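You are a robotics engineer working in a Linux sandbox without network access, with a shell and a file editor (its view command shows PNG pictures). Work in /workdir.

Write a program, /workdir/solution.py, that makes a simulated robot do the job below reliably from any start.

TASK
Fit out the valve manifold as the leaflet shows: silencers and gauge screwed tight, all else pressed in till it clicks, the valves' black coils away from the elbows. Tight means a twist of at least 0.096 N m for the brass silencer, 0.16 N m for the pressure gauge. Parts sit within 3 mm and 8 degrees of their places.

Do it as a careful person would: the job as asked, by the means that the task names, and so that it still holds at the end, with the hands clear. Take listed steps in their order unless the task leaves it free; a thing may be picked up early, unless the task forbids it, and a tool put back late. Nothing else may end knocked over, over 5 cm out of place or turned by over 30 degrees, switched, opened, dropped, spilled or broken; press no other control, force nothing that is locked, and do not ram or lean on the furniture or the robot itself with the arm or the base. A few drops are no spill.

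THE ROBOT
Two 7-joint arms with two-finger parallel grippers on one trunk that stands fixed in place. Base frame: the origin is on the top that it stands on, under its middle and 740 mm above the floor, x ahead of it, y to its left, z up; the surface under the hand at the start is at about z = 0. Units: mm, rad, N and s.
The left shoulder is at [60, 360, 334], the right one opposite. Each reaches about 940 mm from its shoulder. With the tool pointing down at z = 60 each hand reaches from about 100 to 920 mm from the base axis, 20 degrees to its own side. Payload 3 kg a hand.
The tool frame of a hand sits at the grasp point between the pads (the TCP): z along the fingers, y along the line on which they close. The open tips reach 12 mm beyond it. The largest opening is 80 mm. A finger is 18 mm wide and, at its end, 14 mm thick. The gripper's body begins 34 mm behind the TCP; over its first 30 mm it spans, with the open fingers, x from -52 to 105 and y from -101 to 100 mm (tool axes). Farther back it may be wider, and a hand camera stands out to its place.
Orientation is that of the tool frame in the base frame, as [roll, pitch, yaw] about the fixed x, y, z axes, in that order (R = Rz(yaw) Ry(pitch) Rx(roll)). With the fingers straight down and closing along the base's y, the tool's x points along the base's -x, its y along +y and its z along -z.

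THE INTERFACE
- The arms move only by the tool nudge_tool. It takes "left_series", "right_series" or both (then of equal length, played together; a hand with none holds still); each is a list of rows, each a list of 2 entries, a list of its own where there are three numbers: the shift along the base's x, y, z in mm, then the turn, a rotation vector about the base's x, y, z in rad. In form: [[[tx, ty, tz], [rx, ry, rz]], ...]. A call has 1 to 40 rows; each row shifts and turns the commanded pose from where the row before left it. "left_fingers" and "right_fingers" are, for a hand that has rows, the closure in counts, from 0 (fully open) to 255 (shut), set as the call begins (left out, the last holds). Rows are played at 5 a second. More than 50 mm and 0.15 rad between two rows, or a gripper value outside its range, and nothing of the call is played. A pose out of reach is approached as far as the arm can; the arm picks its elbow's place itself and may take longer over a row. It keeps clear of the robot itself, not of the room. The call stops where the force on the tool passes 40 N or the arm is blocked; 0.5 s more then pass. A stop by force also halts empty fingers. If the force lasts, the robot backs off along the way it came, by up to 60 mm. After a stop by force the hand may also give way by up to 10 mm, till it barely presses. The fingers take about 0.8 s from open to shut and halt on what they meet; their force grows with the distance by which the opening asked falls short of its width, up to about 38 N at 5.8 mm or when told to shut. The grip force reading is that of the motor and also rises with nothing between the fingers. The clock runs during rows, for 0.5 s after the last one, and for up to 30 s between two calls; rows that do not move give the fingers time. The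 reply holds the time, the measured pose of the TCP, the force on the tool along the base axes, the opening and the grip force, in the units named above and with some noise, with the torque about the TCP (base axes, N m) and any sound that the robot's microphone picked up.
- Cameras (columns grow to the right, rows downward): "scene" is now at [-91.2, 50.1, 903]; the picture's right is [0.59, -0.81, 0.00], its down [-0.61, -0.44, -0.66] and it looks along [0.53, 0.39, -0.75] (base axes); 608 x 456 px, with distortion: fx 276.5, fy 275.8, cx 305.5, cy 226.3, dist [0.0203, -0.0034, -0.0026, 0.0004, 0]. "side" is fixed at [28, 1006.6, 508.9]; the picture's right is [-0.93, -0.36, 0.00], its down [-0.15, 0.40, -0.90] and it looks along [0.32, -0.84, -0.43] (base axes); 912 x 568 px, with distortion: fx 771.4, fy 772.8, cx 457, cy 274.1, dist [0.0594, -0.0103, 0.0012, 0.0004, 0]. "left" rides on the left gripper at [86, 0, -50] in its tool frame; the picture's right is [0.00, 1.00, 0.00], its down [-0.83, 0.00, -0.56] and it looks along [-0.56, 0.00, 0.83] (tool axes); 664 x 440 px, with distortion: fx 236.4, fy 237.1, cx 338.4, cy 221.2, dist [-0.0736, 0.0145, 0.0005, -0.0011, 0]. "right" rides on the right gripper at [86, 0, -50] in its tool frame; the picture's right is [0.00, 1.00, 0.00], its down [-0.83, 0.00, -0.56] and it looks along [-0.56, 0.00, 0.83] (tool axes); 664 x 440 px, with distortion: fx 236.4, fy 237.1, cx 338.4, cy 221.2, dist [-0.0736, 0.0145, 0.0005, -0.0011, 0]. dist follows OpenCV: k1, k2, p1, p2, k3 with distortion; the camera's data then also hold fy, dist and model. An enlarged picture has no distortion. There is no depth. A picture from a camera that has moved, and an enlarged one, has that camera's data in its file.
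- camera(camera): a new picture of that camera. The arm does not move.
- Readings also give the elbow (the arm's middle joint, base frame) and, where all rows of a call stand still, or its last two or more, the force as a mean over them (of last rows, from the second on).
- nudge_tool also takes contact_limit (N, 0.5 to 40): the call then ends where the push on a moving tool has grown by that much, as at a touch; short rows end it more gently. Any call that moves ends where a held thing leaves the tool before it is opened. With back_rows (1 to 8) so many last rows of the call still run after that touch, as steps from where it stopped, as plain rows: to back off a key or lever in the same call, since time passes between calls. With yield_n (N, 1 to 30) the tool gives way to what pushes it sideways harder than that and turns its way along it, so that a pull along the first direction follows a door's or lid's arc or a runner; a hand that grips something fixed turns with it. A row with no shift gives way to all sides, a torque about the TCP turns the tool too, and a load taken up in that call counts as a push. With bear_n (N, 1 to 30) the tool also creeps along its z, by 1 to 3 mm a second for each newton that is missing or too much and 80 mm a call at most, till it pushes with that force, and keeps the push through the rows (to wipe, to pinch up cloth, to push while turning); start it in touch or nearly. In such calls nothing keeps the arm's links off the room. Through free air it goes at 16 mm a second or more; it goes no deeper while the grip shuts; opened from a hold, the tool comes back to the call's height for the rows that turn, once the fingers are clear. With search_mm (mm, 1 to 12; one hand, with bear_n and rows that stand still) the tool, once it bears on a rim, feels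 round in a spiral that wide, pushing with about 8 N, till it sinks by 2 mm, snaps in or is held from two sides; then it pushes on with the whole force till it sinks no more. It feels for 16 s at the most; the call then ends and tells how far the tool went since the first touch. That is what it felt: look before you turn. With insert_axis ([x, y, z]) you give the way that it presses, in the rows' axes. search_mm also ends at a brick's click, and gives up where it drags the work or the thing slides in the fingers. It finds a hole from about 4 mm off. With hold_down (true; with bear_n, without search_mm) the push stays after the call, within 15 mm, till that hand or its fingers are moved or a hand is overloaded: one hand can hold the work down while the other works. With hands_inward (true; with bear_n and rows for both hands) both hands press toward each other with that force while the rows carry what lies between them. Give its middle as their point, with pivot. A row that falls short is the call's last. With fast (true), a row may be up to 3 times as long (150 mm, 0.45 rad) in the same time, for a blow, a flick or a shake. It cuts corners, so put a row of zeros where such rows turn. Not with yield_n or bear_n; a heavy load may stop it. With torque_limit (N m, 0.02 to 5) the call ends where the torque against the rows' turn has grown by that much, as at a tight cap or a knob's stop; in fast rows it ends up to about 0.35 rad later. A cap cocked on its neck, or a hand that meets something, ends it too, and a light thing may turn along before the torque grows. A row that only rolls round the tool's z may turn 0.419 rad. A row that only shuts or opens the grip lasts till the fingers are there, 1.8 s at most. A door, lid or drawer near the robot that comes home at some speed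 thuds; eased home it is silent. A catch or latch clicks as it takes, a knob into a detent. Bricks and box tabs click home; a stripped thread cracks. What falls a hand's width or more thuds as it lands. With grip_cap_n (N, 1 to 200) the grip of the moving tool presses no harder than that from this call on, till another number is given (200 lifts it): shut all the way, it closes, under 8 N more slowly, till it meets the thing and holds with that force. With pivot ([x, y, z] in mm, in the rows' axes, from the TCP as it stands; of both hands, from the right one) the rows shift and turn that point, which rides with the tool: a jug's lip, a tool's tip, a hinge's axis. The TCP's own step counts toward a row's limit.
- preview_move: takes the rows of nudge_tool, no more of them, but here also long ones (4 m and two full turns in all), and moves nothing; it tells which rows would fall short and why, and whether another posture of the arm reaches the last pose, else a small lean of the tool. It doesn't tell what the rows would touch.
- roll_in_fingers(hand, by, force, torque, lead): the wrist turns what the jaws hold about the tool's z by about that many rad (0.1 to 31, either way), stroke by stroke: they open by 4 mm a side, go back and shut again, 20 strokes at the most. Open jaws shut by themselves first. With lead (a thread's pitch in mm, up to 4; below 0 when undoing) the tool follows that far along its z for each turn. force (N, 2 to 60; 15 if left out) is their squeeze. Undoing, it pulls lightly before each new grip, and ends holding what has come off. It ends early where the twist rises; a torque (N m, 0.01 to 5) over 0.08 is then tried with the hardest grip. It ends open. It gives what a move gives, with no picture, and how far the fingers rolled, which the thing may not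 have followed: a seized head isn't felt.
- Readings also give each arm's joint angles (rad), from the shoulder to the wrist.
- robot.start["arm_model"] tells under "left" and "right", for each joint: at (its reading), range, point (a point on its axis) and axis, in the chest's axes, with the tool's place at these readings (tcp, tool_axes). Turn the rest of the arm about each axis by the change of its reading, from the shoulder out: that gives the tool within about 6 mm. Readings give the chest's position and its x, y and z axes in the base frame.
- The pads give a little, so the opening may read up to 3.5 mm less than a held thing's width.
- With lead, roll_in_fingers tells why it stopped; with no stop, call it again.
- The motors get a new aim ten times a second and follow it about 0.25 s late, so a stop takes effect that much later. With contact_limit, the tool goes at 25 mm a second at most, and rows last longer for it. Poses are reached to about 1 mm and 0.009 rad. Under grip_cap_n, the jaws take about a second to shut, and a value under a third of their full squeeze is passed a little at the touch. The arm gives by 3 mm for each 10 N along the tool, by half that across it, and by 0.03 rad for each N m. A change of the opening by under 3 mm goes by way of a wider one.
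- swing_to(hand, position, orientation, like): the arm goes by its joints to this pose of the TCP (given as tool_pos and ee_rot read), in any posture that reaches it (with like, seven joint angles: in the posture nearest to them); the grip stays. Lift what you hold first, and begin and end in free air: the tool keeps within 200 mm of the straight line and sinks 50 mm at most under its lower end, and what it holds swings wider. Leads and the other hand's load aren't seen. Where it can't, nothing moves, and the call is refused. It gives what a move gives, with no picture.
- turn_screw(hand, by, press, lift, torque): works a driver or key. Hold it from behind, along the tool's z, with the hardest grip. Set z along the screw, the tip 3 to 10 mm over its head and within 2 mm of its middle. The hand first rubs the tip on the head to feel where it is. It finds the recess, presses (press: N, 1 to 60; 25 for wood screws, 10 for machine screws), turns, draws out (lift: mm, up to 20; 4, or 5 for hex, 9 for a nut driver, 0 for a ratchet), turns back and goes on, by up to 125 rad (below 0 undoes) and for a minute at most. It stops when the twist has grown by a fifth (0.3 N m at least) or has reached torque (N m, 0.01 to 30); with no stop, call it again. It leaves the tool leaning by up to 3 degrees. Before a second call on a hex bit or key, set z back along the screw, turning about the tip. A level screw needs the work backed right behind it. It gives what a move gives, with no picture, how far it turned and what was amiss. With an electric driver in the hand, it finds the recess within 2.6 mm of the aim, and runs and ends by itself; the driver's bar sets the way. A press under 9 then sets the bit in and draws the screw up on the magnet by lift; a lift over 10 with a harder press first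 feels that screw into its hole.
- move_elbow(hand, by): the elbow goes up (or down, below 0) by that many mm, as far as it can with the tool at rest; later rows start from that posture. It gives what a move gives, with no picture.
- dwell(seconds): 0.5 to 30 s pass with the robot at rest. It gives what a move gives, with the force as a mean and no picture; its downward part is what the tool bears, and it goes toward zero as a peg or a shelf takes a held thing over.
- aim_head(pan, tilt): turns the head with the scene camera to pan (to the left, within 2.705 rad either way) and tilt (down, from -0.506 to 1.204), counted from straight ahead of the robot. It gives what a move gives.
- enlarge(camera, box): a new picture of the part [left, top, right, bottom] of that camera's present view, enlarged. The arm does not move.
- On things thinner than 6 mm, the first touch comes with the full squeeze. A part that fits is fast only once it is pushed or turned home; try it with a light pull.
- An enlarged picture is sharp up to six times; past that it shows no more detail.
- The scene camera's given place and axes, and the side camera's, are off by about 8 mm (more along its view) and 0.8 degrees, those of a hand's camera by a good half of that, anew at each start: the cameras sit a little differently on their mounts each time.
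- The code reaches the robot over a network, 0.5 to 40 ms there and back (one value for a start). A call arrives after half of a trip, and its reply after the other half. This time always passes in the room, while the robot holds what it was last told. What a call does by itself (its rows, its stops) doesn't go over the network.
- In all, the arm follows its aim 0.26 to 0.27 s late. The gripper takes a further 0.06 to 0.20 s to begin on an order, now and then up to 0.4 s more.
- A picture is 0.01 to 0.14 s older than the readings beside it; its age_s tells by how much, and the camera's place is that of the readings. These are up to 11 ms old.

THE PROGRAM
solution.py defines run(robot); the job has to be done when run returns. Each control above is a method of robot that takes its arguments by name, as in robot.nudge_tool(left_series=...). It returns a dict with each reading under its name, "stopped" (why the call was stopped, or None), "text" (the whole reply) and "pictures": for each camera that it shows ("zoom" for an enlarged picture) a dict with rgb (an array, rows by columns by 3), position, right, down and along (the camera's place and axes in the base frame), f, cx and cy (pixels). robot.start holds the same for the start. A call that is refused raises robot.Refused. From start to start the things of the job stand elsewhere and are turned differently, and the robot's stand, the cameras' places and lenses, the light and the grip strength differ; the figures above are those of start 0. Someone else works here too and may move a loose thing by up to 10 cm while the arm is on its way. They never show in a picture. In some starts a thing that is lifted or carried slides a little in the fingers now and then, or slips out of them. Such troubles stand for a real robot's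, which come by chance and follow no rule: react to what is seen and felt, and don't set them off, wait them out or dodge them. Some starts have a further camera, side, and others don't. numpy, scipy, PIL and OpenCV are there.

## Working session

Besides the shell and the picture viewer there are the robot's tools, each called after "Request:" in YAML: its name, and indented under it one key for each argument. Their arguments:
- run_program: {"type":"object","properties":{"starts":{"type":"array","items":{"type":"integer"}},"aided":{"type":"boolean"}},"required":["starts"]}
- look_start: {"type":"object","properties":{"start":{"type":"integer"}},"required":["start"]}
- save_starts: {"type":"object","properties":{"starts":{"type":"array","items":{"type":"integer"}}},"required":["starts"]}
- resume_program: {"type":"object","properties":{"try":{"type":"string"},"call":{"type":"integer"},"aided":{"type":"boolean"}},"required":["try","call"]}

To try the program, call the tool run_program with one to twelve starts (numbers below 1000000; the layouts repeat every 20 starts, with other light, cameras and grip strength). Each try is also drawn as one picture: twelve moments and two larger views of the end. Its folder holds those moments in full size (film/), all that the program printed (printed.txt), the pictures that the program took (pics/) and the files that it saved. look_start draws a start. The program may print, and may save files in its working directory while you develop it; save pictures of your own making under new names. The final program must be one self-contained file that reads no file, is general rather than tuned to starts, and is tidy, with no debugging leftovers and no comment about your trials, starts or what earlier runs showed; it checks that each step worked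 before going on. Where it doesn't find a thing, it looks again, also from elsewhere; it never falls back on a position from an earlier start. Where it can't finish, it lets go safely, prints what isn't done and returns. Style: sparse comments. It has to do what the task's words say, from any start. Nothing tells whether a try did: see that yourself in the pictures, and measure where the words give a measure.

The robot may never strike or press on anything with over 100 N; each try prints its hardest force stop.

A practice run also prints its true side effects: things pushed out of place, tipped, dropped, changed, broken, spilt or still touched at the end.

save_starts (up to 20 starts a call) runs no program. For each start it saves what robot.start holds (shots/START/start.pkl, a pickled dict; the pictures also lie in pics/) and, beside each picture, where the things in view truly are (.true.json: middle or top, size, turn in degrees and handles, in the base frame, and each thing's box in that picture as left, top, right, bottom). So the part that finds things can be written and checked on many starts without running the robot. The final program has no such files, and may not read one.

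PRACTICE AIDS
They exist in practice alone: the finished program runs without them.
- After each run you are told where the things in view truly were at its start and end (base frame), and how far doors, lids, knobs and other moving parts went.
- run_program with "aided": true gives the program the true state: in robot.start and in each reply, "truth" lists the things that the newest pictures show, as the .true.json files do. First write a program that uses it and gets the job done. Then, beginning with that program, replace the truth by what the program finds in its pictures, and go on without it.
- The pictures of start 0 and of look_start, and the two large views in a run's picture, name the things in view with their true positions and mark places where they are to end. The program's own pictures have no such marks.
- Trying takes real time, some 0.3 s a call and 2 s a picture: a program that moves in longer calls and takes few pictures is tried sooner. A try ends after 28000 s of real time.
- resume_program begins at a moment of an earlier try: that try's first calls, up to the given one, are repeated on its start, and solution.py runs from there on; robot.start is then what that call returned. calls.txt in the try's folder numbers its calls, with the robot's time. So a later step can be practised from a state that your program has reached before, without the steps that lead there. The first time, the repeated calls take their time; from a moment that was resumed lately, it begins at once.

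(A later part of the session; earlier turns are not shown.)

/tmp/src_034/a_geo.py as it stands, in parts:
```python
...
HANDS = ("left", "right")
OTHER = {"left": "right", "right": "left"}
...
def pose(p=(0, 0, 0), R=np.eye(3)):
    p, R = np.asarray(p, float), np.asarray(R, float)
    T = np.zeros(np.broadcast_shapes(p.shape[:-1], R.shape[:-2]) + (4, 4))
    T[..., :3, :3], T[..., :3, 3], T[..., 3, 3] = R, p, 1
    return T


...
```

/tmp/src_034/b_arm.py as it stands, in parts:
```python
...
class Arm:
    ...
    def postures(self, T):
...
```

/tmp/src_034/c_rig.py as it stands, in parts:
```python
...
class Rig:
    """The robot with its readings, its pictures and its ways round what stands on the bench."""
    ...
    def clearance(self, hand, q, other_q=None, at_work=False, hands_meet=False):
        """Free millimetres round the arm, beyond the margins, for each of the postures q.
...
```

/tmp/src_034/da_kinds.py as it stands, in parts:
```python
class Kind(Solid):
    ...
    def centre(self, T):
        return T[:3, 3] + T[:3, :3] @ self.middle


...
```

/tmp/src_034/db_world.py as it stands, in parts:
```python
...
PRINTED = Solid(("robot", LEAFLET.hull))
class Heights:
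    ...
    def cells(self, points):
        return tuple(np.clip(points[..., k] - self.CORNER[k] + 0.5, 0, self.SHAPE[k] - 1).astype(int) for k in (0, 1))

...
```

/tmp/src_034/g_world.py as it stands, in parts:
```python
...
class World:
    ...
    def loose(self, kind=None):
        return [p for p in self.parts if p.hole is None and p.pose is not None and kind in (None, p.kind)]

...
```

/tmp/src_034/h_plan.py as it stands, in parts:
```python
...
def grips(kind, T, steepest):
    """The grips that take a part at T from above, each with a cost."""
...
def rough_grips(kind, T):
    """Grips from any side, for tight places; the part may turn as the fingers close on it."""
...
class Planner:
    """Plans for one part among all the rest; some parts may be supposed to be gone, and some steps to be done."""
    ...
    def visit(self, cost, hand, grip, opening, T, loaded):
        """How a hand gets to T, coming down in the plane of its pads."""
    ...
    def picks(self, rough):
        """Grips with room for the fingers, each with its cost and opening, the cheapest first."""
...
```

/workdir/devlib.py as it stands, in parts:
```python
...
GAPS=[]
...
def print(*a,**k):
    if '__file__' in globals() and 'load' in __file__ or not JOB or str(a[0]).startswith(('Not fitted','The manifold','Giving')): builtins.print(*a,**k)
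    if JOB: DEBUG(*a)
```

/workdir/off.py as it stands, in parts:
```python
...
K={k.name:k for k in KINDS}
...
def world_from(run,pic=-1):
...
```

```bash
cd /workdir; cat src/c_rig.py; cat src/db_world.py
```

```text
@functools.lru_cache(maxsize=8)
def smoothed(view):
    return cv2.GaussianBlur(view.rgb.astype(np.float32), (0, 0), 0.8)


class View:
    """An enlarged picture of a hand camera."""

    def __init__(self, picture, hand, rig):
        self.rgb, self.hand, self.tool, self.mounts = picture["rgb"], hand, rig.tool(hand), rig.mounts
        self.hands = [(rig.opening(h), rig.tool(h)) for h in HANDS]
        self.f, self.centre = picture["f"], np.array([picture["cx"], picture["cy"]])
        self.size = np.array(self.rgb.shape[1::-1])

    @property
    def pose(self):
        return self.tool @ self.mounts[self.hand]

    def scale(self, point):
        """Pixels to the millimetre at a point."""
        return self.f / max((point - self.pose[:3, 3]) @ self.pose[:3, 2], 1)

    def project(self, points, T=None):
        T = self.pose if T is None else T
        local = (points - T[:3, 3]) @ T[:3, :3]
        return local[..., :2] / np.maximum(local[..., 2:], 1) * self.f + self.centre

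    def rays(self, pixels, T=None):
        T = self.pose if T is None else T
        flat = (pixels - self.centre) / self.f
        return flat @ T[:3, :2].T + T[:3, 2]

    def on_plane(self, pixels, z, T=None):
        T = self.pose if T is None else T
        rays = self.rays(pixels, T)
        return T[:3, 3] + rays * (z - T[2, 3]) / np.minimum(rays[..., 2:], -1e-3)

    def shows(self, pixels, border=0):
        return ((pixels >= border) & (pixels <= self.size - 1 - border)).all(-1)


class Rig:
    """The robot with its readings, its pictures and its ways round what stands on the bench."""

    MAST = np.linspace([20, 0, 0], [-100, 0, 900], 12)
    SIDE_WALL = -505
    GIVE = np.array([0.15, 0.15, 0.3])
    PARKED = {"left": np.array([0.15, -0.45, 0, 0.95, 0, 1.3, 0]), "right": np.array([0, -0.45, 0, 0.95, 0, 1.3, 0])}

    def __init__(self, robot):
        self.robot, self.state = robot, robot.start
        chest = np.array(robot.start["chest position"])
        self.arms = {h: Arm(robot.start["arm_model"][h], chest) for h in HANDS}
        self.mounts = {h: CAMERA for h in HANDS}
        self.loads = {h: np.zeros((0, 3)) for h in HANDS}
        self.aims = {h: self.tool(h) for h in HANDS}
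        self.furniture, self.floor, self.clicked = None, None, False

    def call(self, name, **arguments):
        try:
            reply = getattr(self.robot, name)(**arguments)
        except self.robot.Refused as refusal:
            raise Refusal(f"{name} was refused: {refusal}") from refusal
        TRUTH[0] = reply.get("truth")  # DEV
        NOTE(name, arguments, reply)  # DEV
        if "left_tool_pos" in reply:
            self.state = reply
        self.clicked |= any(word in str(reply.get("heard")) for word in ("snap", "click"))
        return reply

    def tool(self, hand):
        return pose(self.state[hand + "_tool_pos"],
                    Rotation.from_euler("xyz", self.state[hand + "_ee_rot"]).as_matrix())

    def joints(self, hand):
        return np.array(self.state[hand + "_joint angles"])

    def opening(self, hand):
        return self.state[hand + "_opening"]

    def force(self, hand):
        return np.array(self.state[hand + "_contact_force"])

    def unloaded(self, hand):
        """Where the tool would be without the force on it."""
        return shifted(self.tool(hand), -self.GIVE * self.force(hand))

    # ---- room for the arms

    def clearance(self, hand, q, other_q=None, at_work=False, hands_meet=False):
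        """Free millimetres round the arm, beyond the margins, for each of the postures q.

        The things near a hand that is at work, and a hand that it meets, are checked more finely elsewhere.
        """
        arm = self.arms[hand]
        centres, tools = arm.body(q)
        points = apply(tools, np.vstack([hand_skin(round(self.opening(hand)), 20), self.loads[hand]]))
        balls, radii = centres[:, LINK >= 2], RADIUS[LINK >= 2]
        other_q = self.joints(OTHER[hand]) if other_q is None else other_q
        others, other_tool = (a[0] for a in self.arms[OTHER[hand]].body(other_q[None]))
        others, other_radii = np.vstack([others, self.MAST]), np.r_[RADIUS, np.full(len(self.MAST), 70)]
        other_hand = np.vstack([PALM, fingers(self.opening(OTHER[hand])), [[[-35, -35, -20], [35, 35, 45]]]])
        local, alone = inverse(other_tool), at_work and not hands_meet
        spare = 25 if hands_meet else 3 if at_work else 15
        gaps = [arm.self_clearance(centres, tools) - 24,
                (balls[..., 2] - radii).min(1) - 75,
                (balls[..., 1] - radii).min(1) - self.SIDE_WALL,
                (self.furniture.query(balls, distance_upper_bound=150)[0] - radii).min(1) - spare,
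                (distances(balls, others) - radii[:, None] - other_radii).min((1, 2)) - (6 if alone else 22),
                (distances(points, others) - other_radii).min((1, 2)) - 26,
                (box_distance(apply(local, balls)[:, :, None], other_hand) - radii).min(1) - 26]
        if not at_work:
            gaps.append(self.floor.headroom(points) - 10)
        if not hands_meet:
            gaps.append(box_distance(apply(local, points), other_hand) - 15)
        GAPS[:] = gaps  # DEV
        return np.min(gaps, 0)

    def too_low(self, T, opening, load=np.zeros((0, 3))):
        """By how much a hand at T is under the height from which it can travel."""
        return 12 - self.floor.headroom(apply(T, np.vstack([hand_skin(round(opening), 20), load])))

    def escapes(self, hand, q):
        """Some postures that may lead out of a tight place: the tool shifted, or the whole arm raised."""
        arm, count = self.arms[hand], 16
        shifts = (RNG.normal(0, 50, (count, 3)) + 60 * Z) * RNG.uniform(0.5, 2, (count, 1))
        near = arm.follow(shifted(arm.tcp(q), shifts), np.tile(q, (count, 1)))
        raised = q + RNG.random((6, 1)) * (self.PARKED[hand] - q) * (RNG.random((6, 7)) < [0.4, 1, 0.4, 0.6, 0, 0, 0])
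        return RNG.permutation(np.vstack([near[np.isfinite(near[:, 0])], raised]))

    def route(self, hand, goal, direct):
        """Postures that lead to the goal through free air."""
        arm, start = self.arms[hand], self.joints(hand)
        ends = np.minimum(self.clearance(hand, np.array([start, goal])) - 2, 0)

        def passable(a, b):
            q = np.linspace(a, b, int(np.abs(b - a).max() / 0.035) + 3)
            away = np.abs(q[:, None] - [start, goal]).max(2)
            need = np.minimum(ends + 150 * away, 8).min(1)
            return all((self.clearance(hand, q[k::4]) >= need[k::4]).all() for k in (2, 0, 1, 3)
                       if len(q) > k)

        if direct and passable(start, goal):
            return [goal]
        nodes, known = np.array([start, goal]), {(0, 1): False}
        for spread in (0.15, 0.25, 0.35, 0.5, 0.7):
            q = start + RNG.random((60, 1)) * (goal - start) + RNG.normal(0, spread, (60, 7))
            q[:, 1] -= RNG.random(60) * 0.4
            for q in (self.escapes(hand, start), self.escapes(hand, goal), np.clip(q, arm.low + 0.22, arm.high - 0.22)):
                nodes = np.vstack([nodes, q[self.clearance(hand, q) > 14][:14]])
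            cost = np.linalg.norm(nodes[:, None] - nodes, axis=2) + 0.4
            for _ in range(60):
                for (i, j), free in known.items():
                    cost[i, j] = cost[j, i] = cost[i, j] if free else 0
                before = dijkstra(cost, indices=1, return_predecessors=True)[1]
                if before[0] < 0:
                    break
                path = [0]
                while path[-1] != 1:
                    path.append(before[path[-1]])
                for edge in zip(path, path[1:]):
                    if edge not in known:
                        known[edge] = passable(*nodes[list(edge)])
                    if not known[edge]:
                        break
                else:
                    return list(nodes[path[1:]])
        raise Trouble("no free way for the arm")

    def swing(self, hand, q, T=None, retries=2):
        """Goes straight by the joints to the posture q; in legs, where the robot might choose another way."""
        arm, half = self.arms[hand], (self.joints(hand) + q) / 2
        way = arm.tcp(np.linspace(self.joints(hand), q, 9))
        bow = way - np.linspace(way[0], way[-1], 9)
        lean = np.linalg.norm(bow[:, 2, :3], axis=1).max() if len(self.loads[hand]) else 0
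        if np.linalg.norm(bow[:, :3, 3], axis=1).max() < 150 and bow[:, 2, 3].min() > -35 and lean < 0.13:
            T = way[-1] if T is None else T
            try:
                reply = self.call("swing_to", hand=hand, position=T[:3, 3].tolist(), like=q.tolist(),
                                  orientation=Rotation.from_matrix(T[:3, :3]).as_euler("xyz").tolist())
            except Refusal:
                SAY("refused", hand, self.joints(hand), q, retries, self.joints(OTHER[hand]), __import__("sys").exc_info()[1])  # DEV
                if not retries and np.abs(self.joints(hand) - q).max() < 0.3:
                    return self.go(hand, T, speed=10)
                if not retries:
                    raise
                retries -= 1
            else:
                self.aims[hand] = self.tool(hand) if reply["stopped"] else T
                dev = self.joints(hand) - q  # DEV
                if np.abs(dev).max() > 0.35: print("  swing dev", hand, q.round(2), dev.round(2))  # DEV
                if reply["stopped"]:
                    raise Trouble(reply["stopped"])
                return
        self.swing(hand, half, None, retries)
        self.swing(hand, q, T, retries)

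    def travel(self, hand, goal, T=None):
        """Brings the arm to the posture goal, whose tool pose is T."""
        low = self.too_low(self.tool(hand), self.opening(hand), self.loads[hand])
        if low > 5:
            self.nudge(hand, min(low, 90) * Z)
        for direct in (True, False, False):
            with contextlib.suppress(Refusal):
                for q in self.route(hand, goal, direct)[:-1]:
                    self.swing(hand, q)
                return self.swing(hand, goal, T)
        raise Trouble("the arm would not swing there")

    def choose(self, hand, poses, costs=0, margin=5, **options):
        """The handiest free posture for one of the tool poses: its index and joint angles."""
        arm = self.arms[hand]
        index, q = arm.postures(poses)
        if len(q):
            cost = (arm.awkwardness(q) + 0.35 * np.linalg.norm(q - self.joints(hand), axis=1)
                    + np.broadcast_to(costs, len(poses))[index])
            order = np.argsort(cost)
            for batch in batches(order, 24):
                free = batch[self.clearance(hand, q[batch], **options) > margin]
                if len(free):
                    return index[free[0]], q[free[0]]
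        raise Trouble("no free posture")

    def reach(self, hand, path, other_q=None, margin=0, **options):
        """A posture from which the arm can follow a short path of tool poses: its cost and joint angles."""
        arm = self.arms[hand]
        other_q = self.PARKED[OTHER[hand]] if other_q is None else other_q
        q = arm.postures(path[0][None])[1][:, None]
        for T in path[1:]:
            q = q[np.isfinite(q[:, -1, 0])]
            if len(q):
                q = np.concatenate([q, arm.follow(np.tile(T, (len(q), 1, 1)), q[:, -1])[:, None]], 1)
        q = q[(arm.slack(q) > 0.1).all((1, 2))]
        costs = arm.awkwardness(q).max(1) + 2 * np.maximum(np.abs(q[:, -1] - q[:, 0]).max(1) - 0.5, 0)
        order = np.argsort(costs)
        for batch in (order[:4], order[4::3]):
            if len(batch):
                free = self.clearance(hand, q[batch].reshape(-1, 7), other_q, at_work=True, **options)
                free = free.reshape(len(batch), -1).min(1)
                total = np.where(free > margin, costs[batch] + np.maximum(15 - free, 0) / 10, np.inf)
                if np.isfinite(total.min()):
                    return total.min(), q[batch[total.argmin()], 0]
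        return np.inf, None

    def arrive(self, hand, path, **options):
        """Brings a hand to the beginning of a path, in a posture from which it can follow it."""
        q = self.reach(hand, path, self.joints(OTHER[hand]), **options)[1]
        if q is None:
            raise Trouble("the arm cannot get there")
        self.travel(hand, q, path[0])

    # ---- short straight moves

    def move(self, hand, T, speed=30, rest=0, **options):
        """Takes the tool straight to T at speed mm a row, and then rests for some rows."""
        step = difference(self.aims[hand], T)
        n = int(np.ceil(max(np.linalg.norm(step[:3]) / speed, np.linalg.norm(step[3:]) / 0.12, 1e-6)))
        n = min(n, 40 - rest)
        rows = [(step / n).reshape(2, 3).tolist()] * n + [[[0, 0, 0], [0, 0, 0]]] * rest
        reply = self.call("nudge_tool", **{hand + "_series": rows}, **options)
        short = any("out of reach" in key for key in reply)
        if reply["stopped"] or short:
            T = self.tool(hand)
        elif "bear_n" in options:
            T = self.unloaded(hand)
        self.aims[hand] = T
        return reply

    def go(self, hand, T, **options):
        """A straight move that should meet nothing."""
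        reply = self.move(hand, T, **options)
        if reply["stopped"] or gap(self.tool(hand), T)[0] > 4:
            raise Trouble(f"the hand did not get there: {reply['stopped']}")

    def set_fingers(self, hand, opening):
        self.nudge(hand, np.zeros(3), **{hand + "_fingers": int(np.clip(round(255 * (1 - opening / 80)), 0, 255))})

    def nudge(self, hand, by, **options):
        return self.move(hand, shifted(self.aims[hand], by), **options)

    def bear(self, hand, force, **options):
        return self.nudge(hand, np.zeros(3), rest=12, bear_n=force, insert_axis=[0, 0, -1], **options)

    def ease(self, hand):
        """Takes most of the push off a tool; by steps, so that it never pulls."""
        for _ in range(6):
            if self.force(hand)[2] > 4:
                self.nudge(hand, 0.45 * self.GIVE * self.force(hand), rest=1)
        self.aims[hand] = self.unloaded(hand)

    def withdraw(self, hand, path):
        """Goes back along a path, from wherever near its end the tool is."""
        self.nudge(hand, (path[1] - path[2])[:3, 3], speed=8)
        self.nudge(hand, (path[0] - path[1])[:3, 3])

    def roll(self, hand, **options):
        reply = self.call("roll_in_fingers", hand=hand, **options)
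        self.aims[hand] = self.tool(hand)
        return reply["stopped"]

    # ---- pictures

    def picture(self, hand, point, width):
        """An enlarged picture that is about width mm wide round a point."""
        lens = self.robot.start["pictures"][hand]
        size = np.array(lens["rgb"].shape[1::-1])
        local = apply(inverse(self.tool(hand) @ self.mounts[hand]), np.array([point], float))[0]
        flat = local[:2] / local[2]
        r2 = flat @ flat
        middle = flat * (1 + lens["dist"][0] * r2 + lens["dist"][1] * r2 ** 2) * lens["f"]
        half = size / 2 * np.clip(width * lens["f"] / local[2] / size[0], 1 / 6, 1)
        middle = np.clip(middle + [lens["cx"], lens["cy"]], half, size - half)
        return self.enlarge(hand, np.r_[middle - half, middle + half])

    def enlarge(self, hand, box):
        box = np.round(box).astype(int).tolist()
        zoom = self.call("enlarge", camera=hand, box=box)["pictures"]["zoom"]
        view = View(zoom, hand, self)
        keep(view, TAG[0], q=[self.joints(h) for h in HANDS], time=self.state["time"], truth=TRUTH[0])  # DEV
        return view

    def face(self, hand, point, eyes, costs=0, askew=0):
        """Brings a camera to one of the eyes, with a point in view and askew degrees off its axis."""
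        turns = np.array([pointing_down(yaw) @ turn(Y, pitch) @ turn(X, roll)
                          for yaw in range(0, 360, 30) for pitch in (-25, 0, 25) for roll in (-25, 0, 25)])
        costs = np.repeat(np.broadcast_to(costs, len(eyes)), len(turns))
        eyes, turns = np.repeat(eyes, len(turns), 0), np.tile(turns, (len(eyes), 1, 1))
        sight = ((point - eyes)[:, None] @ turns @ CAMERA[:3, :3])[:, 0]
        across, below = np.degrees(np.arctan2(sight[:, :2].T, sight[:, 2]))
        good = (np.abs(across - askew) < 20) & (below > -26) & (below < 3)
        poses = pose(eyes - turns @ CAMERA[:3, 3], turns)[good]
        i, q = self.choose(hand, poses, (costs + 1.5 * (1 + turns[:, 2, 2]) + np.abs(across - askew) / 60)[good], 10)
        self.travel(hand, q, poses[i])

    def look(self, hand, point, eyes, width, *preferences):
        self.face(hand, point, eyes, *preferences)
        return self.picture(hand, point, width)

    def sweep(self, hand, eye, region):
        """Up to four pictures of a region of the bench from about the eye."""
        tried = list(itertools.product((0, 60, 120), (0, 180, 30, -30, 90, -90), (30, 15)))
        turns = np.array([pointing_down(yaw) @ turn(Y, pitch) for _, yaw, pitch in tried])
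        poses = pose(eye + np.outer([out for out, _, _ in tried], X) - turns @ CAMERA[:3, 3], turns)
        costs = [out / 25 + 3 * abs(np.sin(np.radians(yaw))) + (pitch < 30) for out, yaw, pitch in tried]
        i, q = self.choose(hand, poses, costs, 10)
        self.travel(hand, q, poses[i])
        lens = self.robot.start["pictures"][hand]
        whole, views = View(lens, hand, self), []
        for corner in itertools.product((0.14, 0.49), (0.02, 0.36)):
            covered = whole.on_plane((corner + RNG.random((200, 2)) * 0.37) * whole.size, 0)
            if ((covered > region[0]) & (covered < region[1]))[:, :2].all(1).mean() > 0.2:
                views.append(self.enlarge(hand, np.r_[corner, np.add(corner, 0.37)] * np.tile(whole.size, 2)))
        return views

    def park(self, hand):
        """Takes an arm up and out of the other's way."""
        if gap(self.tool(hand), self.arms[hand].tcp(self.PARKED[hand])[0])[0] > 30:
            self.travel(hand, self.PARKED[hand])


def slab(low, high, material="robot"):
    return Solid((material, block(low, high)))


PEDESTAL = Solid(("robot", rod(85, 0, 330)))
# The workplace, from the bench under the manifold's middle: the bench's edge, the next table with what
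# stands on it, its switch box, and the walls.
WORKPLACE = [slab([-600, 326, -5], [900, 1200, 0]), slab([-600, 343, 0], [228, 1200, 108]),
             slab([-600, 420, 0], [228, 1200, 170]), slab([-600, 343, 0], [-180, 1200, 390]),
             slab([228, 350, 0], [340, 1200, 80]), slab([450, -1200, 0], [900, 1200, 900])]
REGION = np.array([[-130, -400, 0], [345, 322, 0]])
LEAFLET_REGION = np.array([[150, -650, 0], [300, 150, 0]])
SWEEPS = {"right": ((190, -80), (30, -90), (200, -300), (20, -290)), "left": ((200, 100), (220, 300), (60, 270))}
# What the arms keep out of till they have seen it: first by distance from the robot, then round the manifold.
UNSEEN = (100, 110), (540, 200), (620, 270), (690, 900)
UNSURVEYED = [slab([-130, -900, 0], [450, -400, 63]), slab([-130, -400, 0], [450, 330, 63]),
              Solid(("robot", LEAFLET.hull * [1, 2.5, 1] + [228, -265, 0]))]
PRINTED = Solid(("robot", LEAFLET.hull))


class Heights:
    """How high things stand over each square millimetre."""

    CORNER, SHAPE = np.array([-100, -700]), (900, 1600)

    def __init__(self, grid=None):
        self.grid = np.zeros(self.SHAPE, np.float32) if grid is None else grid

    def cells(self, points):
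        return tuple(np.clip(points[..., k] - self.CORNER[k] + 0.5, 0, self.SHAPE[k] - 1).astype(int) for k in (0, 1))

    def plus(self, things):
        grid = self.grid.copy()
        for solid, T in things:
            rows, columns = self.cells(apply(T, solid.hull))
            for strip in batches(np.arange(rows.min(), rows.max() + 1), 50):
                window = np.s_[strip[0]:strip[-1] + 1, columns.min():columns.max() + 1]
                eyes = np.dstack([*np.mgrid[window] + self.CORNER[:, None, None], np.full(grid[window].shape, 1000)])
                tops = 1000 - solid.depths(apply(inverse(T), eyes), -T[2, :3]).min(0)
                grid[window] = np.maximum(grid[window], tops)
        return Heights(grid)

    def widened(self, by):
        return Heights(cv2.dilate(self.grid, cv2.getStructuringElement(cv2.MORPH_ELLIPSE, (2 * by + 1,) * 2)))

    def bounds(self):
        """The most and the least that the heights may be."""
        return self.widened(2), Heights(cv2.erode(self.grid, np.ones((5, 5))))

    def under(self, points):
        return self.grid[self.cells(points)]

    def headroom(self, points):
        """How far the lowest of the points (..., n, 3) is above what stands under it."""
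        return (points[..., 2] - self.under(points)).min(-1)

    def surface(self):
        """A search tree of points on the tops and sides of all that is tall."""
        filled = np.arange(70, 900, 10) <= self.widened(5).grid[::10, ::10, None]
        skin = np.argwhere(filled & ~ndimage.binary_erosion(filled, border_value=1))
        return cKDTree(skin * 10 + np.r_[self.CORNER, 70])
```

```bash
cd /workdir; cat src/g_world.py; cat off.py; cat y1.py; cat y5.py; cat devlib.py
```

```text
# ---------------------------------------------------------------- what is where

class Part:
    """Its pose is None while it is held; hole is the manifold's hole that it stands in, fast or not yet."""

    def __init__(self, kind, T):
        self.kind, self.pose, self.hole, self.fast = kind, T, None, False
        self.moves, self.refits, self.tries, self.doubted = 0, 0, collections.Counter(), False


class World:
    """All that has been seen on the bench, and the ways of looking for it."""

    def __init__(self, rig):
        self.rig, self.parts, self.tones, self.mishaps = rig, [], {}, []
        self.plate = self.site = self.fixed = self.ground = self.known = self.base = self.bare = None

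    def things(self, but=()):
        return [(part.kind, part.pose) for part in self.parts if part.pose is not None and part not in but]

    def loose(self, kind=None):
        return [p for p in self.parts if p.hole is None and p.pose is not None and kind in (None, p.kind)]

    def missing(self, kind):
        return sum(k is kind for k, _ in STEPS) - sum(part.kind is kind for part in self.parts)

    def occupant(self, hole):
        return next((part for part in self.parts if part.hole == hole), None)

    def seat(self, hole):
        return self.plate @ pose(HOLES[hole])

    def sight(self, view, but=(), backdrop=True):
        """Without the backdrop, the things that may be of any colour don't account for anything."""
        pedestals = [(PEDESTAL, pose(arm.shoulder * [1, 1, 0])) for arm in self.rig.arms.values()]
        known = [(solid, T) for solid, T in pedestals + self.fixed if backdrop or TINT["robot"] not in solid.tints]
        return Sight(view, self.tones[view.hand], known + self.things(but))

    def assume(self, heights):
        self.base = heights
        self.rig.furniture = heights.surface()
        self.update()

    def update(self):
        """Travel keeps above what is known, and above any part that may have been moved unseen."""
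        self.rig.floor = Heights(np.maximum(self.base.plus(self.things()).widened(15).grid, 55))

    # ---- the first look round

    def begin(self):
        rig = self.rig
        self.assume(Heights().plus([(slab([x, -700, 0], [800, 900, z]), np.eye(4)) for x, z in UNSEEN]))
        for hand in HANDS:
            rig.nudge(hand, (370 - rig.tool(hand)[2, 3]) * Z, **{hand + "_fingers": 0})
        for hand in HANDS:
            rig.park(hand)
        views = []
        for x, y in itertools.product((380, 300, 460), (230, 50, 350, 140, -80)):
            with contextlib.suppress(Trouble):
                seen = rig.sweep("right", np.array([x, y, 370]), np.array([[100, -300, 0], [600, 700, 0]]))
                views += seen
                self.plate = find_manifold(seen)
            if self.plate is not None:
                break
        else:
            raise Trouble("the manifold was not found")
        self.site = self.plate[:3, 3] * [1, 1, 0]
        self.assume(Heights().plus([(solid, pose(self.site)) for solid in WORKPLACE + UNSURVEYED]))
        holes = []
        for hand in HANDS[::-1]:
            views += self.sweeps(hand)
            holes += self.views_of_holes(hand)
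            self.tones[hand] = bench_tone([view for view in views if view.hand == hand], self.site)
        self.plate, error = calibrate(holes, self.plate, rig.mounts)
        DEBUG("plate", self.plate[:3, 3], error)  # DEV
        if error > 1:
            raise Trouble("the cameras could not be calibrated on the manifold")
        self.survey(views)

    def sweeps(self, hand, shift=(0, 0)):
        self.rig.park(OTHER[hand])
        TAG[0] = "sweep"  # DEV
        views = []
        for spot in SWEEPS[hand]:
            with contextlib.suppress(Trouble):
                views += self.rig.sweep(hand, self.site + np.r_[np.add(spot, shift), 360], self.site + REGION)
        return views

    def views_of_holes(self, hand):
        TAG[0] = "cal"  # DEV
        views = []
        for k, (azimuth, far, y) in enumerate(((0, 300, 0), (60, 170, -20), (110, 300, 0), (180, 170, -10),
                                               (250, 300, 0), (300, 170, 20))):
            point = self.plate[:3, 3] + y * Y
            eyes = np.array([point + direction(azimuth + off, tilt) * far
                             for off in (0, 25, -25, 50, -50) for tilt in ((30, 20) if k % 3 else (5, 15))])
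            with contextlib.suppress(Trouble):
                views.append(self.rig.look(hand, point, eyes, far * 0.95, np.arange(10) / 4, (15, 0, -15)[k % 3]))
        return views

    def survey(self, views):
        """Finds the leaflets, the holders, the parts that are loose and whatever else is in the way."""
        self.parts = [part for part in self.parts if part.hole is not None]
        self.fixed = [(MANIFOLD, self.plate)] + [(solid, pose(self.site)) for solid in WORKPLACE]
        sights = [self.sight(view) for view in views]
        for solid, region in [(LEAFLET, LEAFLET_REGION)] * 2 + [(HOLDER, REGION)] * 2:
            self.fixed.append((PRINTED if solid is LEAFLET else solid, find_fixture(solid, sights, self.site + region)))
            for sight in sights:
                sight.add(*self.fixed[-1])
        self.ground = Heights().plus(self.fixed[:1] + self.fixed[-2:])
        self.known = Heights().plus(self.fixed + [(UNSURVEYED[0], pose(self.site))])
        self.assume(Heights(np.maximum(self.known.grid, 62)))
        self.gather(sights, self.site + REGION)
        others, self.bare = clutter(map(self.sight, views), self.site + REGION)
        self.assume(Heights(np.maximum(self.known.grid, others.grid)))

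    # ---- parts

    def gather(self, sights, region):
        """Searches the pictures for the missing parts and has a close look at each likely one."""
        hints = {}
        for kind in filter(self.missing, KINDS):
            found = search(kind, sights, region, self.ground, self.missing(kind))
            DEBUG(" hints", kind.name, [(kind.centre(T).round(), round(m, 2)) for T, m in found[:4]])  # DEV
            hints[kind] = [T for T, merit in found if merit > 0.4][:self.missing(kind) + 3]
            for T, sight in itertools.product(hints[kind][:self.missing(kind)], sights):
                sight.add(kind, T)
        while guesses := [Part(kind, hints[kind].pop(0)) for kind in hints
                          for _ in range(min(self.missing(kind), len(hints[kind])))]:
            self.parts += guesses
            for part in sorted(guesses, key=lambda part: -part.pose[1, 3]):
                self.inspect(part)

    def hands_for(self, point):
        """Both hands, first the one that gets to a point more easily."""
        def effort(hand):
            far = np.linalg.norm((point - self.rig.arms[hand].shoulder)[:2])
            return max(abs(far - 520), 170) + 30 * (self.rig.tool(hand)[2, 3] > 380)
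        return sorted(HANDS, key=effort)

    def close_view(self, part, earlier):
        """A picture of a part from a side that shows it well and that no earlier picture was taken from."""
        centre = part.kind.centre(part.pose)
        ways = np.array([direction(azimuth, tilt) for azimuth in range(0, 360, 30) for tilt in (20, 35)])
        lines = apply(part.pose, part.kind.skin[::4])[:, None] + ways[:, None, None] * np.arange(4, 120, 4)[:, None]
        costs = np.tile([0.4, 0], 12) + 5 * (self.base.plus(self.things([part])).headroom(lines) < 0).mean(1)
        for view in earlier:
            costs += 10 * np.maximum(ways @ unit(view.pose[:3, 3] - centre) - 0.7, 0)
        for hand in self.hands_for(centre):
            with contextlib.suppress(Trouble):
                self.rig.park(OTHER[hand])
                return self.rig.look(hand, centre, centre + ways * 210, 170, costs)
        raise Trouble(f"no hand can look at the {part.kind.name}")

    def inspect(self, part):
        """Measures a loose part from close by; it is forgotten if it isn't there."""
        TAG[0] = "near"  # DEV
        kind, views = part.kind, [self.close_view(part, [])]
        for enough in (1.25, 0.95):
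            views.append(self.close_view(part, views))
            sights = [self.sight(view, [part]) for view in views]
            spot = apply(part.pose, kind.corners[0]).mean(0)
            T = max(examine(kind, 0, spot, sights, self.ground, 5), mark(kind, part.pose, sights, self.ground),
                    key=lambda f: f[1])[0]
            part.pose, merit = polish(kind, T, sights, self.ground)
            if merit < 0.75 or merit > enough + 0.25 * (part.pose[2, 2] < 0.99 and len(views) < 3):
                break
        DEBUG(" seen", describe(kind, part.pose), merit, len(views))  # DEV
        if merit < 0.95:
            self.parts.remove(part)
        elif self.base.under(kind.centre(part.pose)) > kind.centre(part.pose)[2]:
            # It had been taken for something that is in the way.
            its_place = Heights().plus([(kind, part.pose)]).widened(7).grid > 0
            self.base = Heights(np.where(its_place, self.known.grid, self.base.grid))
        self.update()
        return part in self.parts

    def look_round(self, point):
        """Looks for the missing parts round a point, and notices the parts there that have been moved."""
        TAG[0] = "round"  # DEV
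        hand, views = self.hands_for(point)[0], []
        region = np.clip(point + [[-150], [150]], *(self.site + REGION))
        self.rig.park(OTHER[hand])
        for shift in ([40, -70], [-60, 0], [40, 70]):
            with contextlib.suppress(Trouble):
                views += self.rig.sweep(hand, np.r_[np.minimum(region.mean(0)[:2] + shift, self.site[:2] + 220), 350], region)
        for part in self.loose():
            centre = part.kind.centre(part.pose)
            near = [self.sight(view, [part]) for view in views if view.shows(view.project(centre), 20)]
            if len(near) > 1 and mark(part.kind, part.pose, near, stiffness=(3,) * 6)[1] < 0.7:
                self.parts.remove(part)
        self.gather([self.sight(view) for view in views], region)

    def complete(self, kind):
        """Looks all over the bench again, from other places each time, till a loose part of a kind is known."""
        for _ in range(3):
            if not self.loose(kind):
                self.survey([view for hand in HANDS for view in self.sweeps(hand, RNG.uniform(-50, 30, 2))])
        if not self.loose(kind):
            raise Hopeless(f"no {kind.name} is to be found")
from tru import *
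K={k.name:k for k in KINDS}
class Fake:
    Refused=Exception
    def __init__(s,n): s.start=pickle.load(open(f'shots/{n%20}/start.pkl','rb'))
def world_from(run,pic=-1):
    d='runs/'+run; s=int(run.split('start')[1]); W=pickle.load(open(d+'/world.pkl','rb'))
    rig=Rig(Fake(s)); w=World(rig); rig.mounts.update(W['mounts']); w.plate=W['plate']; w.site=w.plate[:3,3]*[1,1,0]; w.tones=W['tones']
    w.fixed=list(zip([MANIFOLD]+WORKPLACE+[PRINTED]*2+[HOLDER]*2,W['fixed']))
    w.ground=Heights().plus(w.fixed[:1]+w.fixed[-2:]); w.bare=Heights(W['bare'].astype(np.float32))
    for n,T,h,f in W['parts']:
        p=Part(K[n],T); p.hole=h; p.fast=f; w.parts.append(p)
    w.assume(Heights(W['base'].astype(np.float32)))
    V=from_log(d,rig.mounts); at(rig,V[pic]); return w,V
def at(rig,v):
    rig.state=dict(rig.state)
    for h,q,(o,T) in zip(HANDS,v.q,v.hands):
        rig.state.update({h+'_joint angles':q,h+'_opening':o,h+'_tool_pos':T[:3,3],h+'_ee_rot':Rotation.from_matrix(T[:3,:3]).as_euler('xyz')})
from off import *
w,V=world_from('029_start56'); w.known=w.base
for h in HANDS: w.rig.state[h+'_joint angles']=Rig.PARKED[h]; w.rig.state[h+'_opening']=20
p=w.loose(PLUG)[0]; print(p.pose.round(2)); hole=STEPS[-1][1]
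for gone in ([],[q for q in w.parts if q.kind is SILENCER]):
  P=Planner(w,p,hole,gone)
  pk=P.picks(False); print(len(pk))
  import collections
  C=collections.Counter(); rows=[]
  for cost,grip,op in pk:
    T=p.pose@grip.pose
    for hand in HANDS:
        v=P.visit(cost,hand,grip,op,T,False)
        if v.hand: C[hand]+=1; rows.append((v.cost,hand,tilt_of(T),yaw_of(T),T[:3,2].round(2),T[2,3]))
    arm=w.rig.arms['right']; i,q=arm.postures(T[None])
    if len(q):
        c=w.rig.clearance('right',q,Rig.PARKED['left'],at_work=True); k=c.argmax(); g=np.array([x[k] for x in GAPS])
        C['lim%d'%g.argmin()]+=1
        if c.max()>-5: print(' ',round(cost,1),tilt_of(T).round(),yaw_of(T).round(),T[:3,2].round(2),g.round())
  print(C); 
  for r in sorted(rows,key=first)[:5]: print(r)
from off import *
import time
w,V=world_from('030_start52'); w.known=w.base
for h in HANDS: w.rig.state[h+'_joint angles']=Rig.PARKED[h]; w.rig.state[h+'_opening']=20
print(w.plate.round(1))
for p in w.parts: print(p.kind.name,p.hole,p.fast,None if p.pose is None else p.pose[:3,3].round())
p=w.loose(ELBOW)[0]
for hole in (0,3,9):
  P=Planner(w,p,hole)
  print('hole',hole,'room',P.room_at_hole(),'takings',len(P.takings))
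  import collections
  C=collections.Counter(); seen=set()
  for rank,cost,grip in P.takings:
    T=w.seat(hole)@grip.pose
    key=(T[:3,:3].round(1)+0).tobytes()
    if key in seen: continue
    seen.add(key)
    s=[]
    for hand in HANDS:
        v=P.seating(hand,grip)
        arm=w.rig.arms[hand]; i,q=arm.postures(T[None])
        g=None
        if len(q):
            c=w.rig.clearance(hand,q,Rig.PARKED[OTHER[hand]],at_work=True); k=c.argmax(); g=np.array([x[k] for x in GAPS]); g=(int(g.argmin()),round(g.min()))
        s.append((hand,round(v.cost,1),g))
    print('  ',round(rank,1),round(cost,1),tilt_of(T).round(),yaw_of(T).round(),T[:3,2].round(2),T[:3,0].round(2),s)
import pickle,time,json
np.set_printoptions(precision=2,suppress=True,linewidth=200)
LOG=[]; TAG=["-"]; TRUTH=[None]
def keep(v,tag,**k):
    d={a:b for a,b in v.__dict__.items() if a in('rgb','hand','tool','opening','hands','f','centre','size')}
    d['rgb']=cv2.imencode('.jpg',d['rgb'],[cv2.IMWRITE_JPEG_QUALITY,97,cv2.IMWRITE_JPEG_SAMPLING_FACTOR,cv2.IMWRITE_JPEG_SAMPLING_FACTOR_444])[1]; d.update(tag=tag,**k); LOG.append(d); return v
JOB=[]
def save():
    pickle.dump(LOG,open('log.pkl','wb'))
    if JOB:
        w=JOB[0].world; pickle.dump(dict(mounts=w.rig.mounts,plate=w.plate,tones=w.tones,fixed=[T for _,T in w.fixed or []],parts=[(p.kind.name,p.pose,p.hole,p.fast) for p in w.parts],base=None if w.base is None else w.base.grid.astype(np.float16),bare=None if w.bare is None else w.bare.grid>0),open('world.pkl','wb'))
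MAN={0:(295,300),1:(245,150),2:(245,150),3:(295,150),4:(245,150),5:(245,150),6:(295,200),7:(295,200),8:(245,250),9:(295,200),10:(245,150),11:(295,250),12:(245,350),13:(245,150),14:(295,150),15:(245,200),16:(245,150),17:(295,150),18:(245,150),19:(245,250)}
LX=[435.0,413.6,496.3,536.5,512.0,454.5,359.7,451.1,441.6,377.6,543.1,457.5,326.3,523.1,515.4,413.7,330.0,530.8,534.2,435.5]
LY=[518,525.1,452.8,307.9,434.7,406.6,396.3,497.9,505.7,496.1,395.2,528.6,473,309.4,338.4,523.9,420.7,305.8,428,511.4]
def which(robot): return int(np.argmin(np.hypot(np.array(LX)-robot.start['left_tool_pos'][0],np.array(LY)-robot.start['left_tool_pos'][1])))
T0=time.time()
def DEBUG(*a):
    def f(x): return f"{x:.2f}" if isinstance(x,(float,np.floating)) else str(x).replace('np.float64','').replace('np.float32','').replace('array','')
    with open('debug.txt','a') as o: __import__('builtins').print(f"{time.time()-T0:.0f} #{len(LOG)}",*map(f,a),file=o)
def local(A,B,axes):
    d=difference(A,B); return np.r_[d[:3]@axes,np.degrees(d[3:]@axes)].round(1)
LONG={'blue valve':'blue valve','orange valve':'orange valve','green valve':'green valve','blanking module':'blanking module','silencer':'brass silencer','gauge':'pressure gauge','elbow':'elbow connector','plug':'stop plug'}
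def describe(kind,T):
    c=kind.centre(T)+(T[:3,0]*1.25 if kind.name=='elbow' else 0); tilt=np.degrees(np.arccos(np.clip(T[2,2],-1,1))); yaw=np.degrees(np.arctan2(T[1,0],T[0,0]))
    out=f"{kind.name} {c.round(1)} t{tilt:.1f} y{yaw:.0f}"
    ts=[t for t in (LOG[-1].get('truth') or [] if LOG else []) if t['name']==LONG[kind.name]]
    if ts:
        t=min(ts,key=lambda t:np.linalg.norm(t['centre']-c)); out+=f" ERR{(c-t['centre']).round(1)} t{t.get('tilt')} y{(t.get('yaw',0)+270)%360-180:.0f}"
    return out
GAPS=[]
NCALL=[0]
def NOTE(name,args,r):
    NCALL[0]+=1
    extra={k:str(v)[:150] for k,v in r.items() if v is not None and ' times; ' not in k and 'allow a turn' not in k and not k.startswith(('stops so far','left_','right_','chest','head','text','time','pictures','truth','arm_model'))}
    if extra:
        h='left' if args.get('hand')=='left' or 'left_series' in args else 'right'
        DEBUG("      call",NCALL[0],name,h,r.get(h+'_tool_pos'),r.get(h+'_contact_force'),r.get(h+'_wrist_torque'),r.get(h+'_opening'),extra)
def SAY(*a):
    DEBUG(f"[c{NCALL[0]}]",*a)
import builtins
def print(*a,**k):
    if '__file__' in globals() and 'load' in __file__ or not JOB or str(a[0]).startswith(('Not fitted','The manifold','Giving')): builtins.print(*a,**k)
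    if JOB: DEBUG(*a)
```

```bash
cd /workdir; cat > y10.py <<'EOF'
from off import *
import sys, collections
for run,kind in (('034_start79',K['orange valve']),('034_start68',K['elbow'])):
    w,V=world_from(run); w.known=w.base
    for h in HANDS: w.rig.state[h+'_joint angles']=Rig.PARKED[h]; w.rig.state[h+'_opening']=20
    print(run,'site',w.site.round(), 'leaflets',[(T[:3,3].round(),np.degrees(np.arctan2(T[1,0],T[0,0])).round()) for s,T in w.fixed if s is PRINTED])
    for p in w.loose(kind):
        print(p.pose.round(2))
        c=kind.centre(p.pose)
        i,j=w.base.cells(c)
        print(w.base.grid[i-60:i+61:10,j-60:j+61:10].round().astype(int))
        P=Planner(w,p,None)
        for rough in (False,True):
            opts=rough_grips(kind,p.pose) if rough else grips(kind,p.pose,47)
            pk=P.picks(rough); print('rough',rough,len(opts),len(pk))
            C=collections.Counter()
            for cost,grip,op in pk[:80]:
                T=p.pose@grip.pose
                for hand in HANDS:
                    v=P.visit(cost,hand,grip,op,T,False)
                    if v.hand: C[hand]+=1
                    arm=w.rig.arms[hand]; i,q=arm.postures(T[None])
                    if len(q):
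                        cl=w.rig.clearance(hand,q,Rig.PARKED[OTHER[hand]],at_work=True); k=cl.argmax(); g=np.array([x[k] for x in GAPS])
                        C[hand+'lim%d'%g.argmin(), round(g.min()/5)*5]+=1
            print(C)
    cv2.imwrite(f'/tmp/last_{run}.png',np.hstack([bgr(V[-1]),bgr(V[-2])]))
EOF
timeout 500 python y10.py; grep -n "LEAFLET" src/*.py
```

```text
034_start79 site [250. 250.   0.] leaflets [(array([477., 251.,   0.]), np.float64(0.0)), (array([ 496., -291.,    0.]), np.float64(-1.0))]
[[  0.05  -0.55  -0.83 487.12]
 [  0.99  -0.06   0.1  464.61]
 [ -0.11  -0.83   0.54  11.45]
 [  0.     0.     0.     1.  ]]
[[20 20 20 20 20 20  0  0  0  0  0  0  0]
 [20 20 20 20 20 20  0  0  0  0  0  0  0]
 [20 20 20 20 20 20  0  0  0  0  0  0  0]
 [20 20 20 20 20 20  0  0  0  0  0  0  0]
 [20 20 20 20 20 20  0  0  0  0  0  0  0]
 [ 0  0  0  0  0  0  0  0  0  0  0  0  0]
 [ 0  0  0  0  0  0  0  0  0  0  0  0  0]
 [11 11 11 11  0  0  0  0  0  0  0  0  0]
 [24 24 24 24  0  0  0  0  0  0  0  0  0]
 [38 38 38 38  0  0  0  0  0  0  0  0  0]
 [52 52 52 52  0  0  0  0  0  0  0  0  0]
 [66 66 66 66  0  0  0  0  0  0  0  0  0]
 [79 79 79 79  0  0  0  0  0  0  0  0  0]]
rough False 304 0
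Counter()
rough True 810 0
Counter()
034_start68 site [250. 250.   0.] leaflets [(array([478., 251.,   0.]), np.float64(0.0)), (array([ 503., -292.,    0.]), np.float64(0.0))]
[[  0.73   0.07   0.68 609.03]
 [ -0.67  -0.06   0.74   5.12]
 [  0.1   -1.     0.     6.58]
 [  0.     0.     0.     1.  ]]
[[  0   0   0   0   0   0   0   0   0  97  97  97  97]
 [  0   0   0   0   0   0   0   0   0 110 110 110 110]
 [  0   0   0   0   0   0   0   0   0 124 124 124 124]
 [  0   0   0   0   0   0   0   0   0 138 138 138 138]
 [  0   0   0   0   0   0   0   0   0 152 152 152 152]
 [  0   0   0   0   0   0   0   0   0 165 165 165 166]
 [  0   0   0   0   0   0   0   0   0 179 179 179 179]
 [  0   0   0   0   0   0   0   0   0 193 193 193 193]
 [  0   0   0   0   0   0   0   0   0 206 207 207 207]
 [  0   0   0   0   0   0   0   0   0 220 220 220 220]
 [  0   0   0   0   0   0   0   0   0 234 234 234 234]
 [  0   0   0   0   0   0   0   0   0 248 248 248 248]
 [  0   0   0   0   0   0   0   0   0 262 262 262 262]]
rough False 18 0
Counter()
rough True 2796 0
Counter()
src/da_kinds.py:67:LEAFLET = Solid(("paper", np.array([[x, y, z] for y in (-210, 210) for x, z in ((0, 0), (193, 0), (193, 265))], float)))
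src/db_world.py:14:LEAFLET_REGION = np.array([[150, -650, 0], [300, 150, 0]])
src/db_world.py:19:              Solid(("robot", LEAFLET.hull * [1, 2.5, 1] + [228, -265, 0]))]
src/db_world.py:20:PRINTED = Solid(("robot", LEAFLET.hull))
src/g_world.py:108:        for solid, region in [(LEAFLET, LEAFLET_REGION)] * 2 + [(HOLDER, REGION)] * 2:
src/g_world.py:109:            self.fixed.append((PRINTED if solid is LEAFLET else solid, find_fixture(solid, sights, self.site + region)))
```

View /tmp/last_034_start79.png

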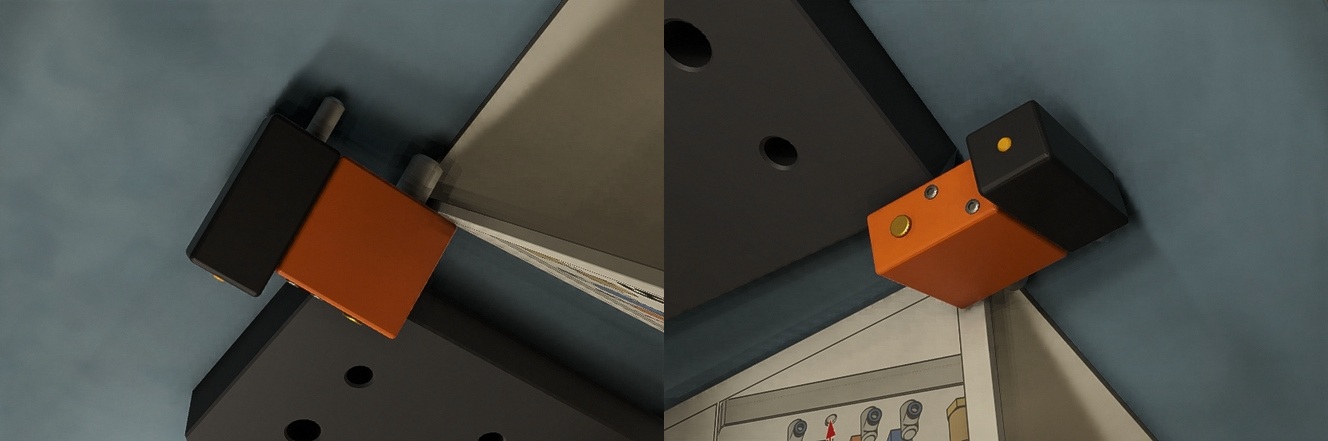

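View /tmp/last_034_start68.png

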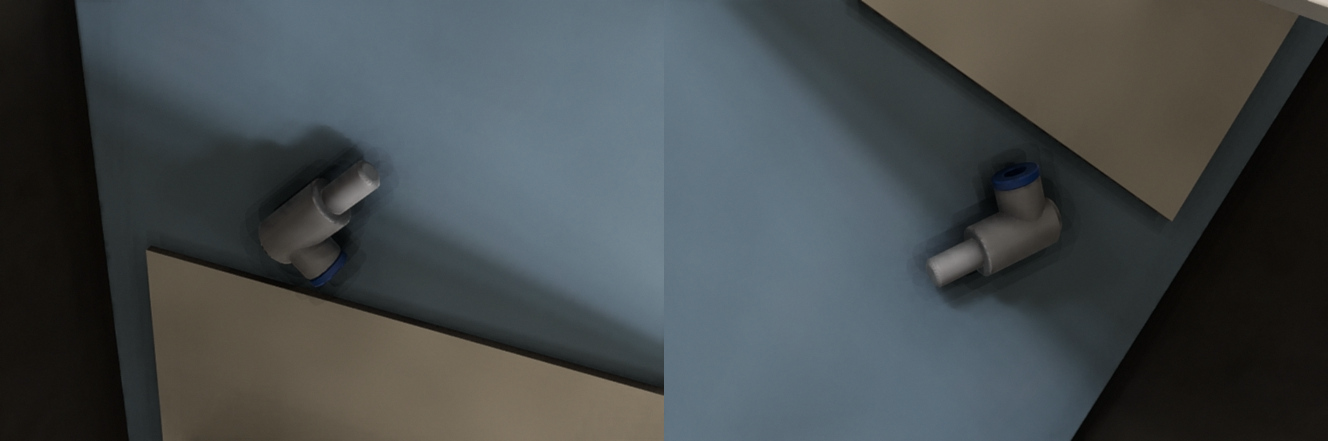

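```bash
cd /workdir; cat story.py | head -30; for d in runs/029_* runs/030_* runs/031_* runs/032_* runs/034_*; do n=$(grep -c "left the\|slipped" $d/debug.txt 2>/dev/null); echo "$d $n"; done; grep -h -i "thud\|leaves\|left the" runs/034_*/debug.txt | cut -c1-260 | head -60
```

```text
import sys,re
for r in sys.argv[1:]:
    out=[]
    for l in open(f'runs/{r}/debug.txt'):
        m=re.match(r'(\d+) #(\d+) \[c(\d+)\] +(\w+) ?(.*)',l)
        if not m: continue
        k,rest=m[4],m[5]
        if k=='pick':
            p=rest.split(); t=re.search(r' t([\d.]+)',rest)[1]; n=p[-7:]
            out.append(f"\n c{m[3]} {p[0][:4]} t{float(t):.0f} {n[0][0]}{float(n[1]):.0f} w{float(n[2]):.0f}"+' ROUGH'*(n[5]=='True')+' ASIDE'*(n[6]=='True'))
        elif k=='hover' and float(rest.split()[0])<0.9: out.append('hover'+rest.split()[0])
        elif k=='onward': out.append('('+'/'.join(f'{float(x):.0f}' for x in rest.split())+')')
        elif k in('put','pass','fasten'): out.append(k)
        elif k=='lowered': out.append(f'in{float(rest.split()[0]):.1f}')
        elif k=='searched': out.append(f's{float(rest.split()[0]):.1f}')
        elif k=='pressed': out.append('click' if 'True' in rest else 'p')
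        elif k=='judged':
            q=re.search(r'y-?\d+ (?:ERR.* y-?\d+ )?(-?[\d.]+) (-?[\d.]+) (\[.*\]) (\w+)',rest)
            if 'True' in q[3] or float(q[1])<0.7 or q[4]=='False': out.append(f"J[{rest.split()[0][:3]} m{q[1]} h{q[2]}{' F' if 'True' in q[3] else ''}{'' if q[4]=='True' else ' loose'}]")
        elif k=='TROUBLE': out.append('!'+rest.strip()[:38]+'!')
    txt=' '.join(out); print('==',r); 
    for l in txt.split('\n'):
        if re.search(r'put|!|J\[|hover|fasten|pass',l): print(l)
runs/029_start48 0
runs/029_start49 0
runs/029_start53 0
runs/029_start54 0
runs/029_start55 3
runs/029_start56 0
runs/029_start57 3
runs/030_start42 0
runs/030_start50 6
runs/030_start52 0
runs/030_start58 0
runs/030_start59 3
runs/030_start61 6
runs/030_start76 0
runs/031_start12 0
runs/032_start12 0
runs/034_start51 6
runs/034_start68 10
runs/034_start70 0
runs/034_start72 0
runs/034_start75 0
runs/034_start79 3
runs/034_start92 3
1132 #100       call 358 nudge_tool right [259.8, 9.7, 65.6] [-0.1, 0.4, -0.3] [-0.01, -0.05, -0.02] 0.30 {'stopped': 'stopped in row 5 (right hand): the held thing left the tool; the commanded pose is now the measured one', 'stopped in row 5 (right hand)': 't
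1500 #136       call 552 nudge_tool right [378.0, 267.1, 82.9] [-0.2, -0.6, -0.5] [0.02, 0.03, -0.02] 0.00 {'stopped': 'stopped in row 1 (right hand): the held thing left the tool; the commanded pose is now the measured one', 'stopped in row 1 (right hand)': '
844 #72       call 194 nudge_tool left [239.9, -8.7, 75.1] [0.5, -0.2, 0.0] [-0.02, -0.02, -0.02] 0.00 {'stopped': 'stopped in row 2 (left hand): the held thing left the tool; the commanded pose is now the measured one', 'stopped in row 2 (left hand)': 'the he
1538 #118       call 420 swing_to left [360.0, 302.2, 1051.8] [7.7, -0.9, -1.7] [-0.04, 0.02, 0.0] 36.50 {'stopped': 'stopped (right hand): the held thing left the tool; the commanded pose is now the measured one', 'stopped (right hand)': 'the held thing left 
1978 #152       call 615 swing_to right [577.5, -0.1, 229.5] [-0.2, 0.0, -0.5] [0.01, -0.01, -0.01] 0.10 {'stopped': 'stopped (right hand): the held thing left the tool; the commanded pose is now the measured one', 'heard': 'thud', 'stopped (right hand)': 'the
1978 #152 elbow: stopped (right hand): the held thing left the tool; the commanded pose is now the measured one
1978 #152 [c615] TROUBLE stopped (right hand): the held thing left the tool; the commanded pose is now the measured one 
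1979 #152       call 616 nudge_tool right [577.5, -0.1, 229.6] [-0.1, 0.2, -0.2] [-0.02, 0.02, 0.0] 0.10 {'stopped': 'stopped in row 1 (right hand): the held thing left the tool; the commanded pose is now the measured one', 'stopped in row 1 (right hand)': 'th
1236 #82       call 277 swing_to left [509.8, 376.8, 221.2] [0.4, -0.8, -0.5] [0.02, 0.0, -0.01] 0.30 {'stopped': 'stopped (left hand): the held thing left the tool; the commanded pose is now the measured one', 'stopped (left hand)': 'the held thing left the t
1236 #82 orange valve: stopped (left hand): the held thing left the tool; the commanded pose is now the measured one
1236 #82 [c277] TROUBLE stopped (left hand): the held thing left the tool; the commanded pose is now the measured one 
1212 #87       call 315 nudge_tool left [435.1, 625.8, 72.2] [0.2, 0.1, 0.4] [0.0, 0.02, -0.01] 0.10 {'stopped': 'stopped in row 1 (left hand): the held thing left the tool; the commanded pose is now the measured one', 'stopped in row 1 (left hand)': 'the held
```

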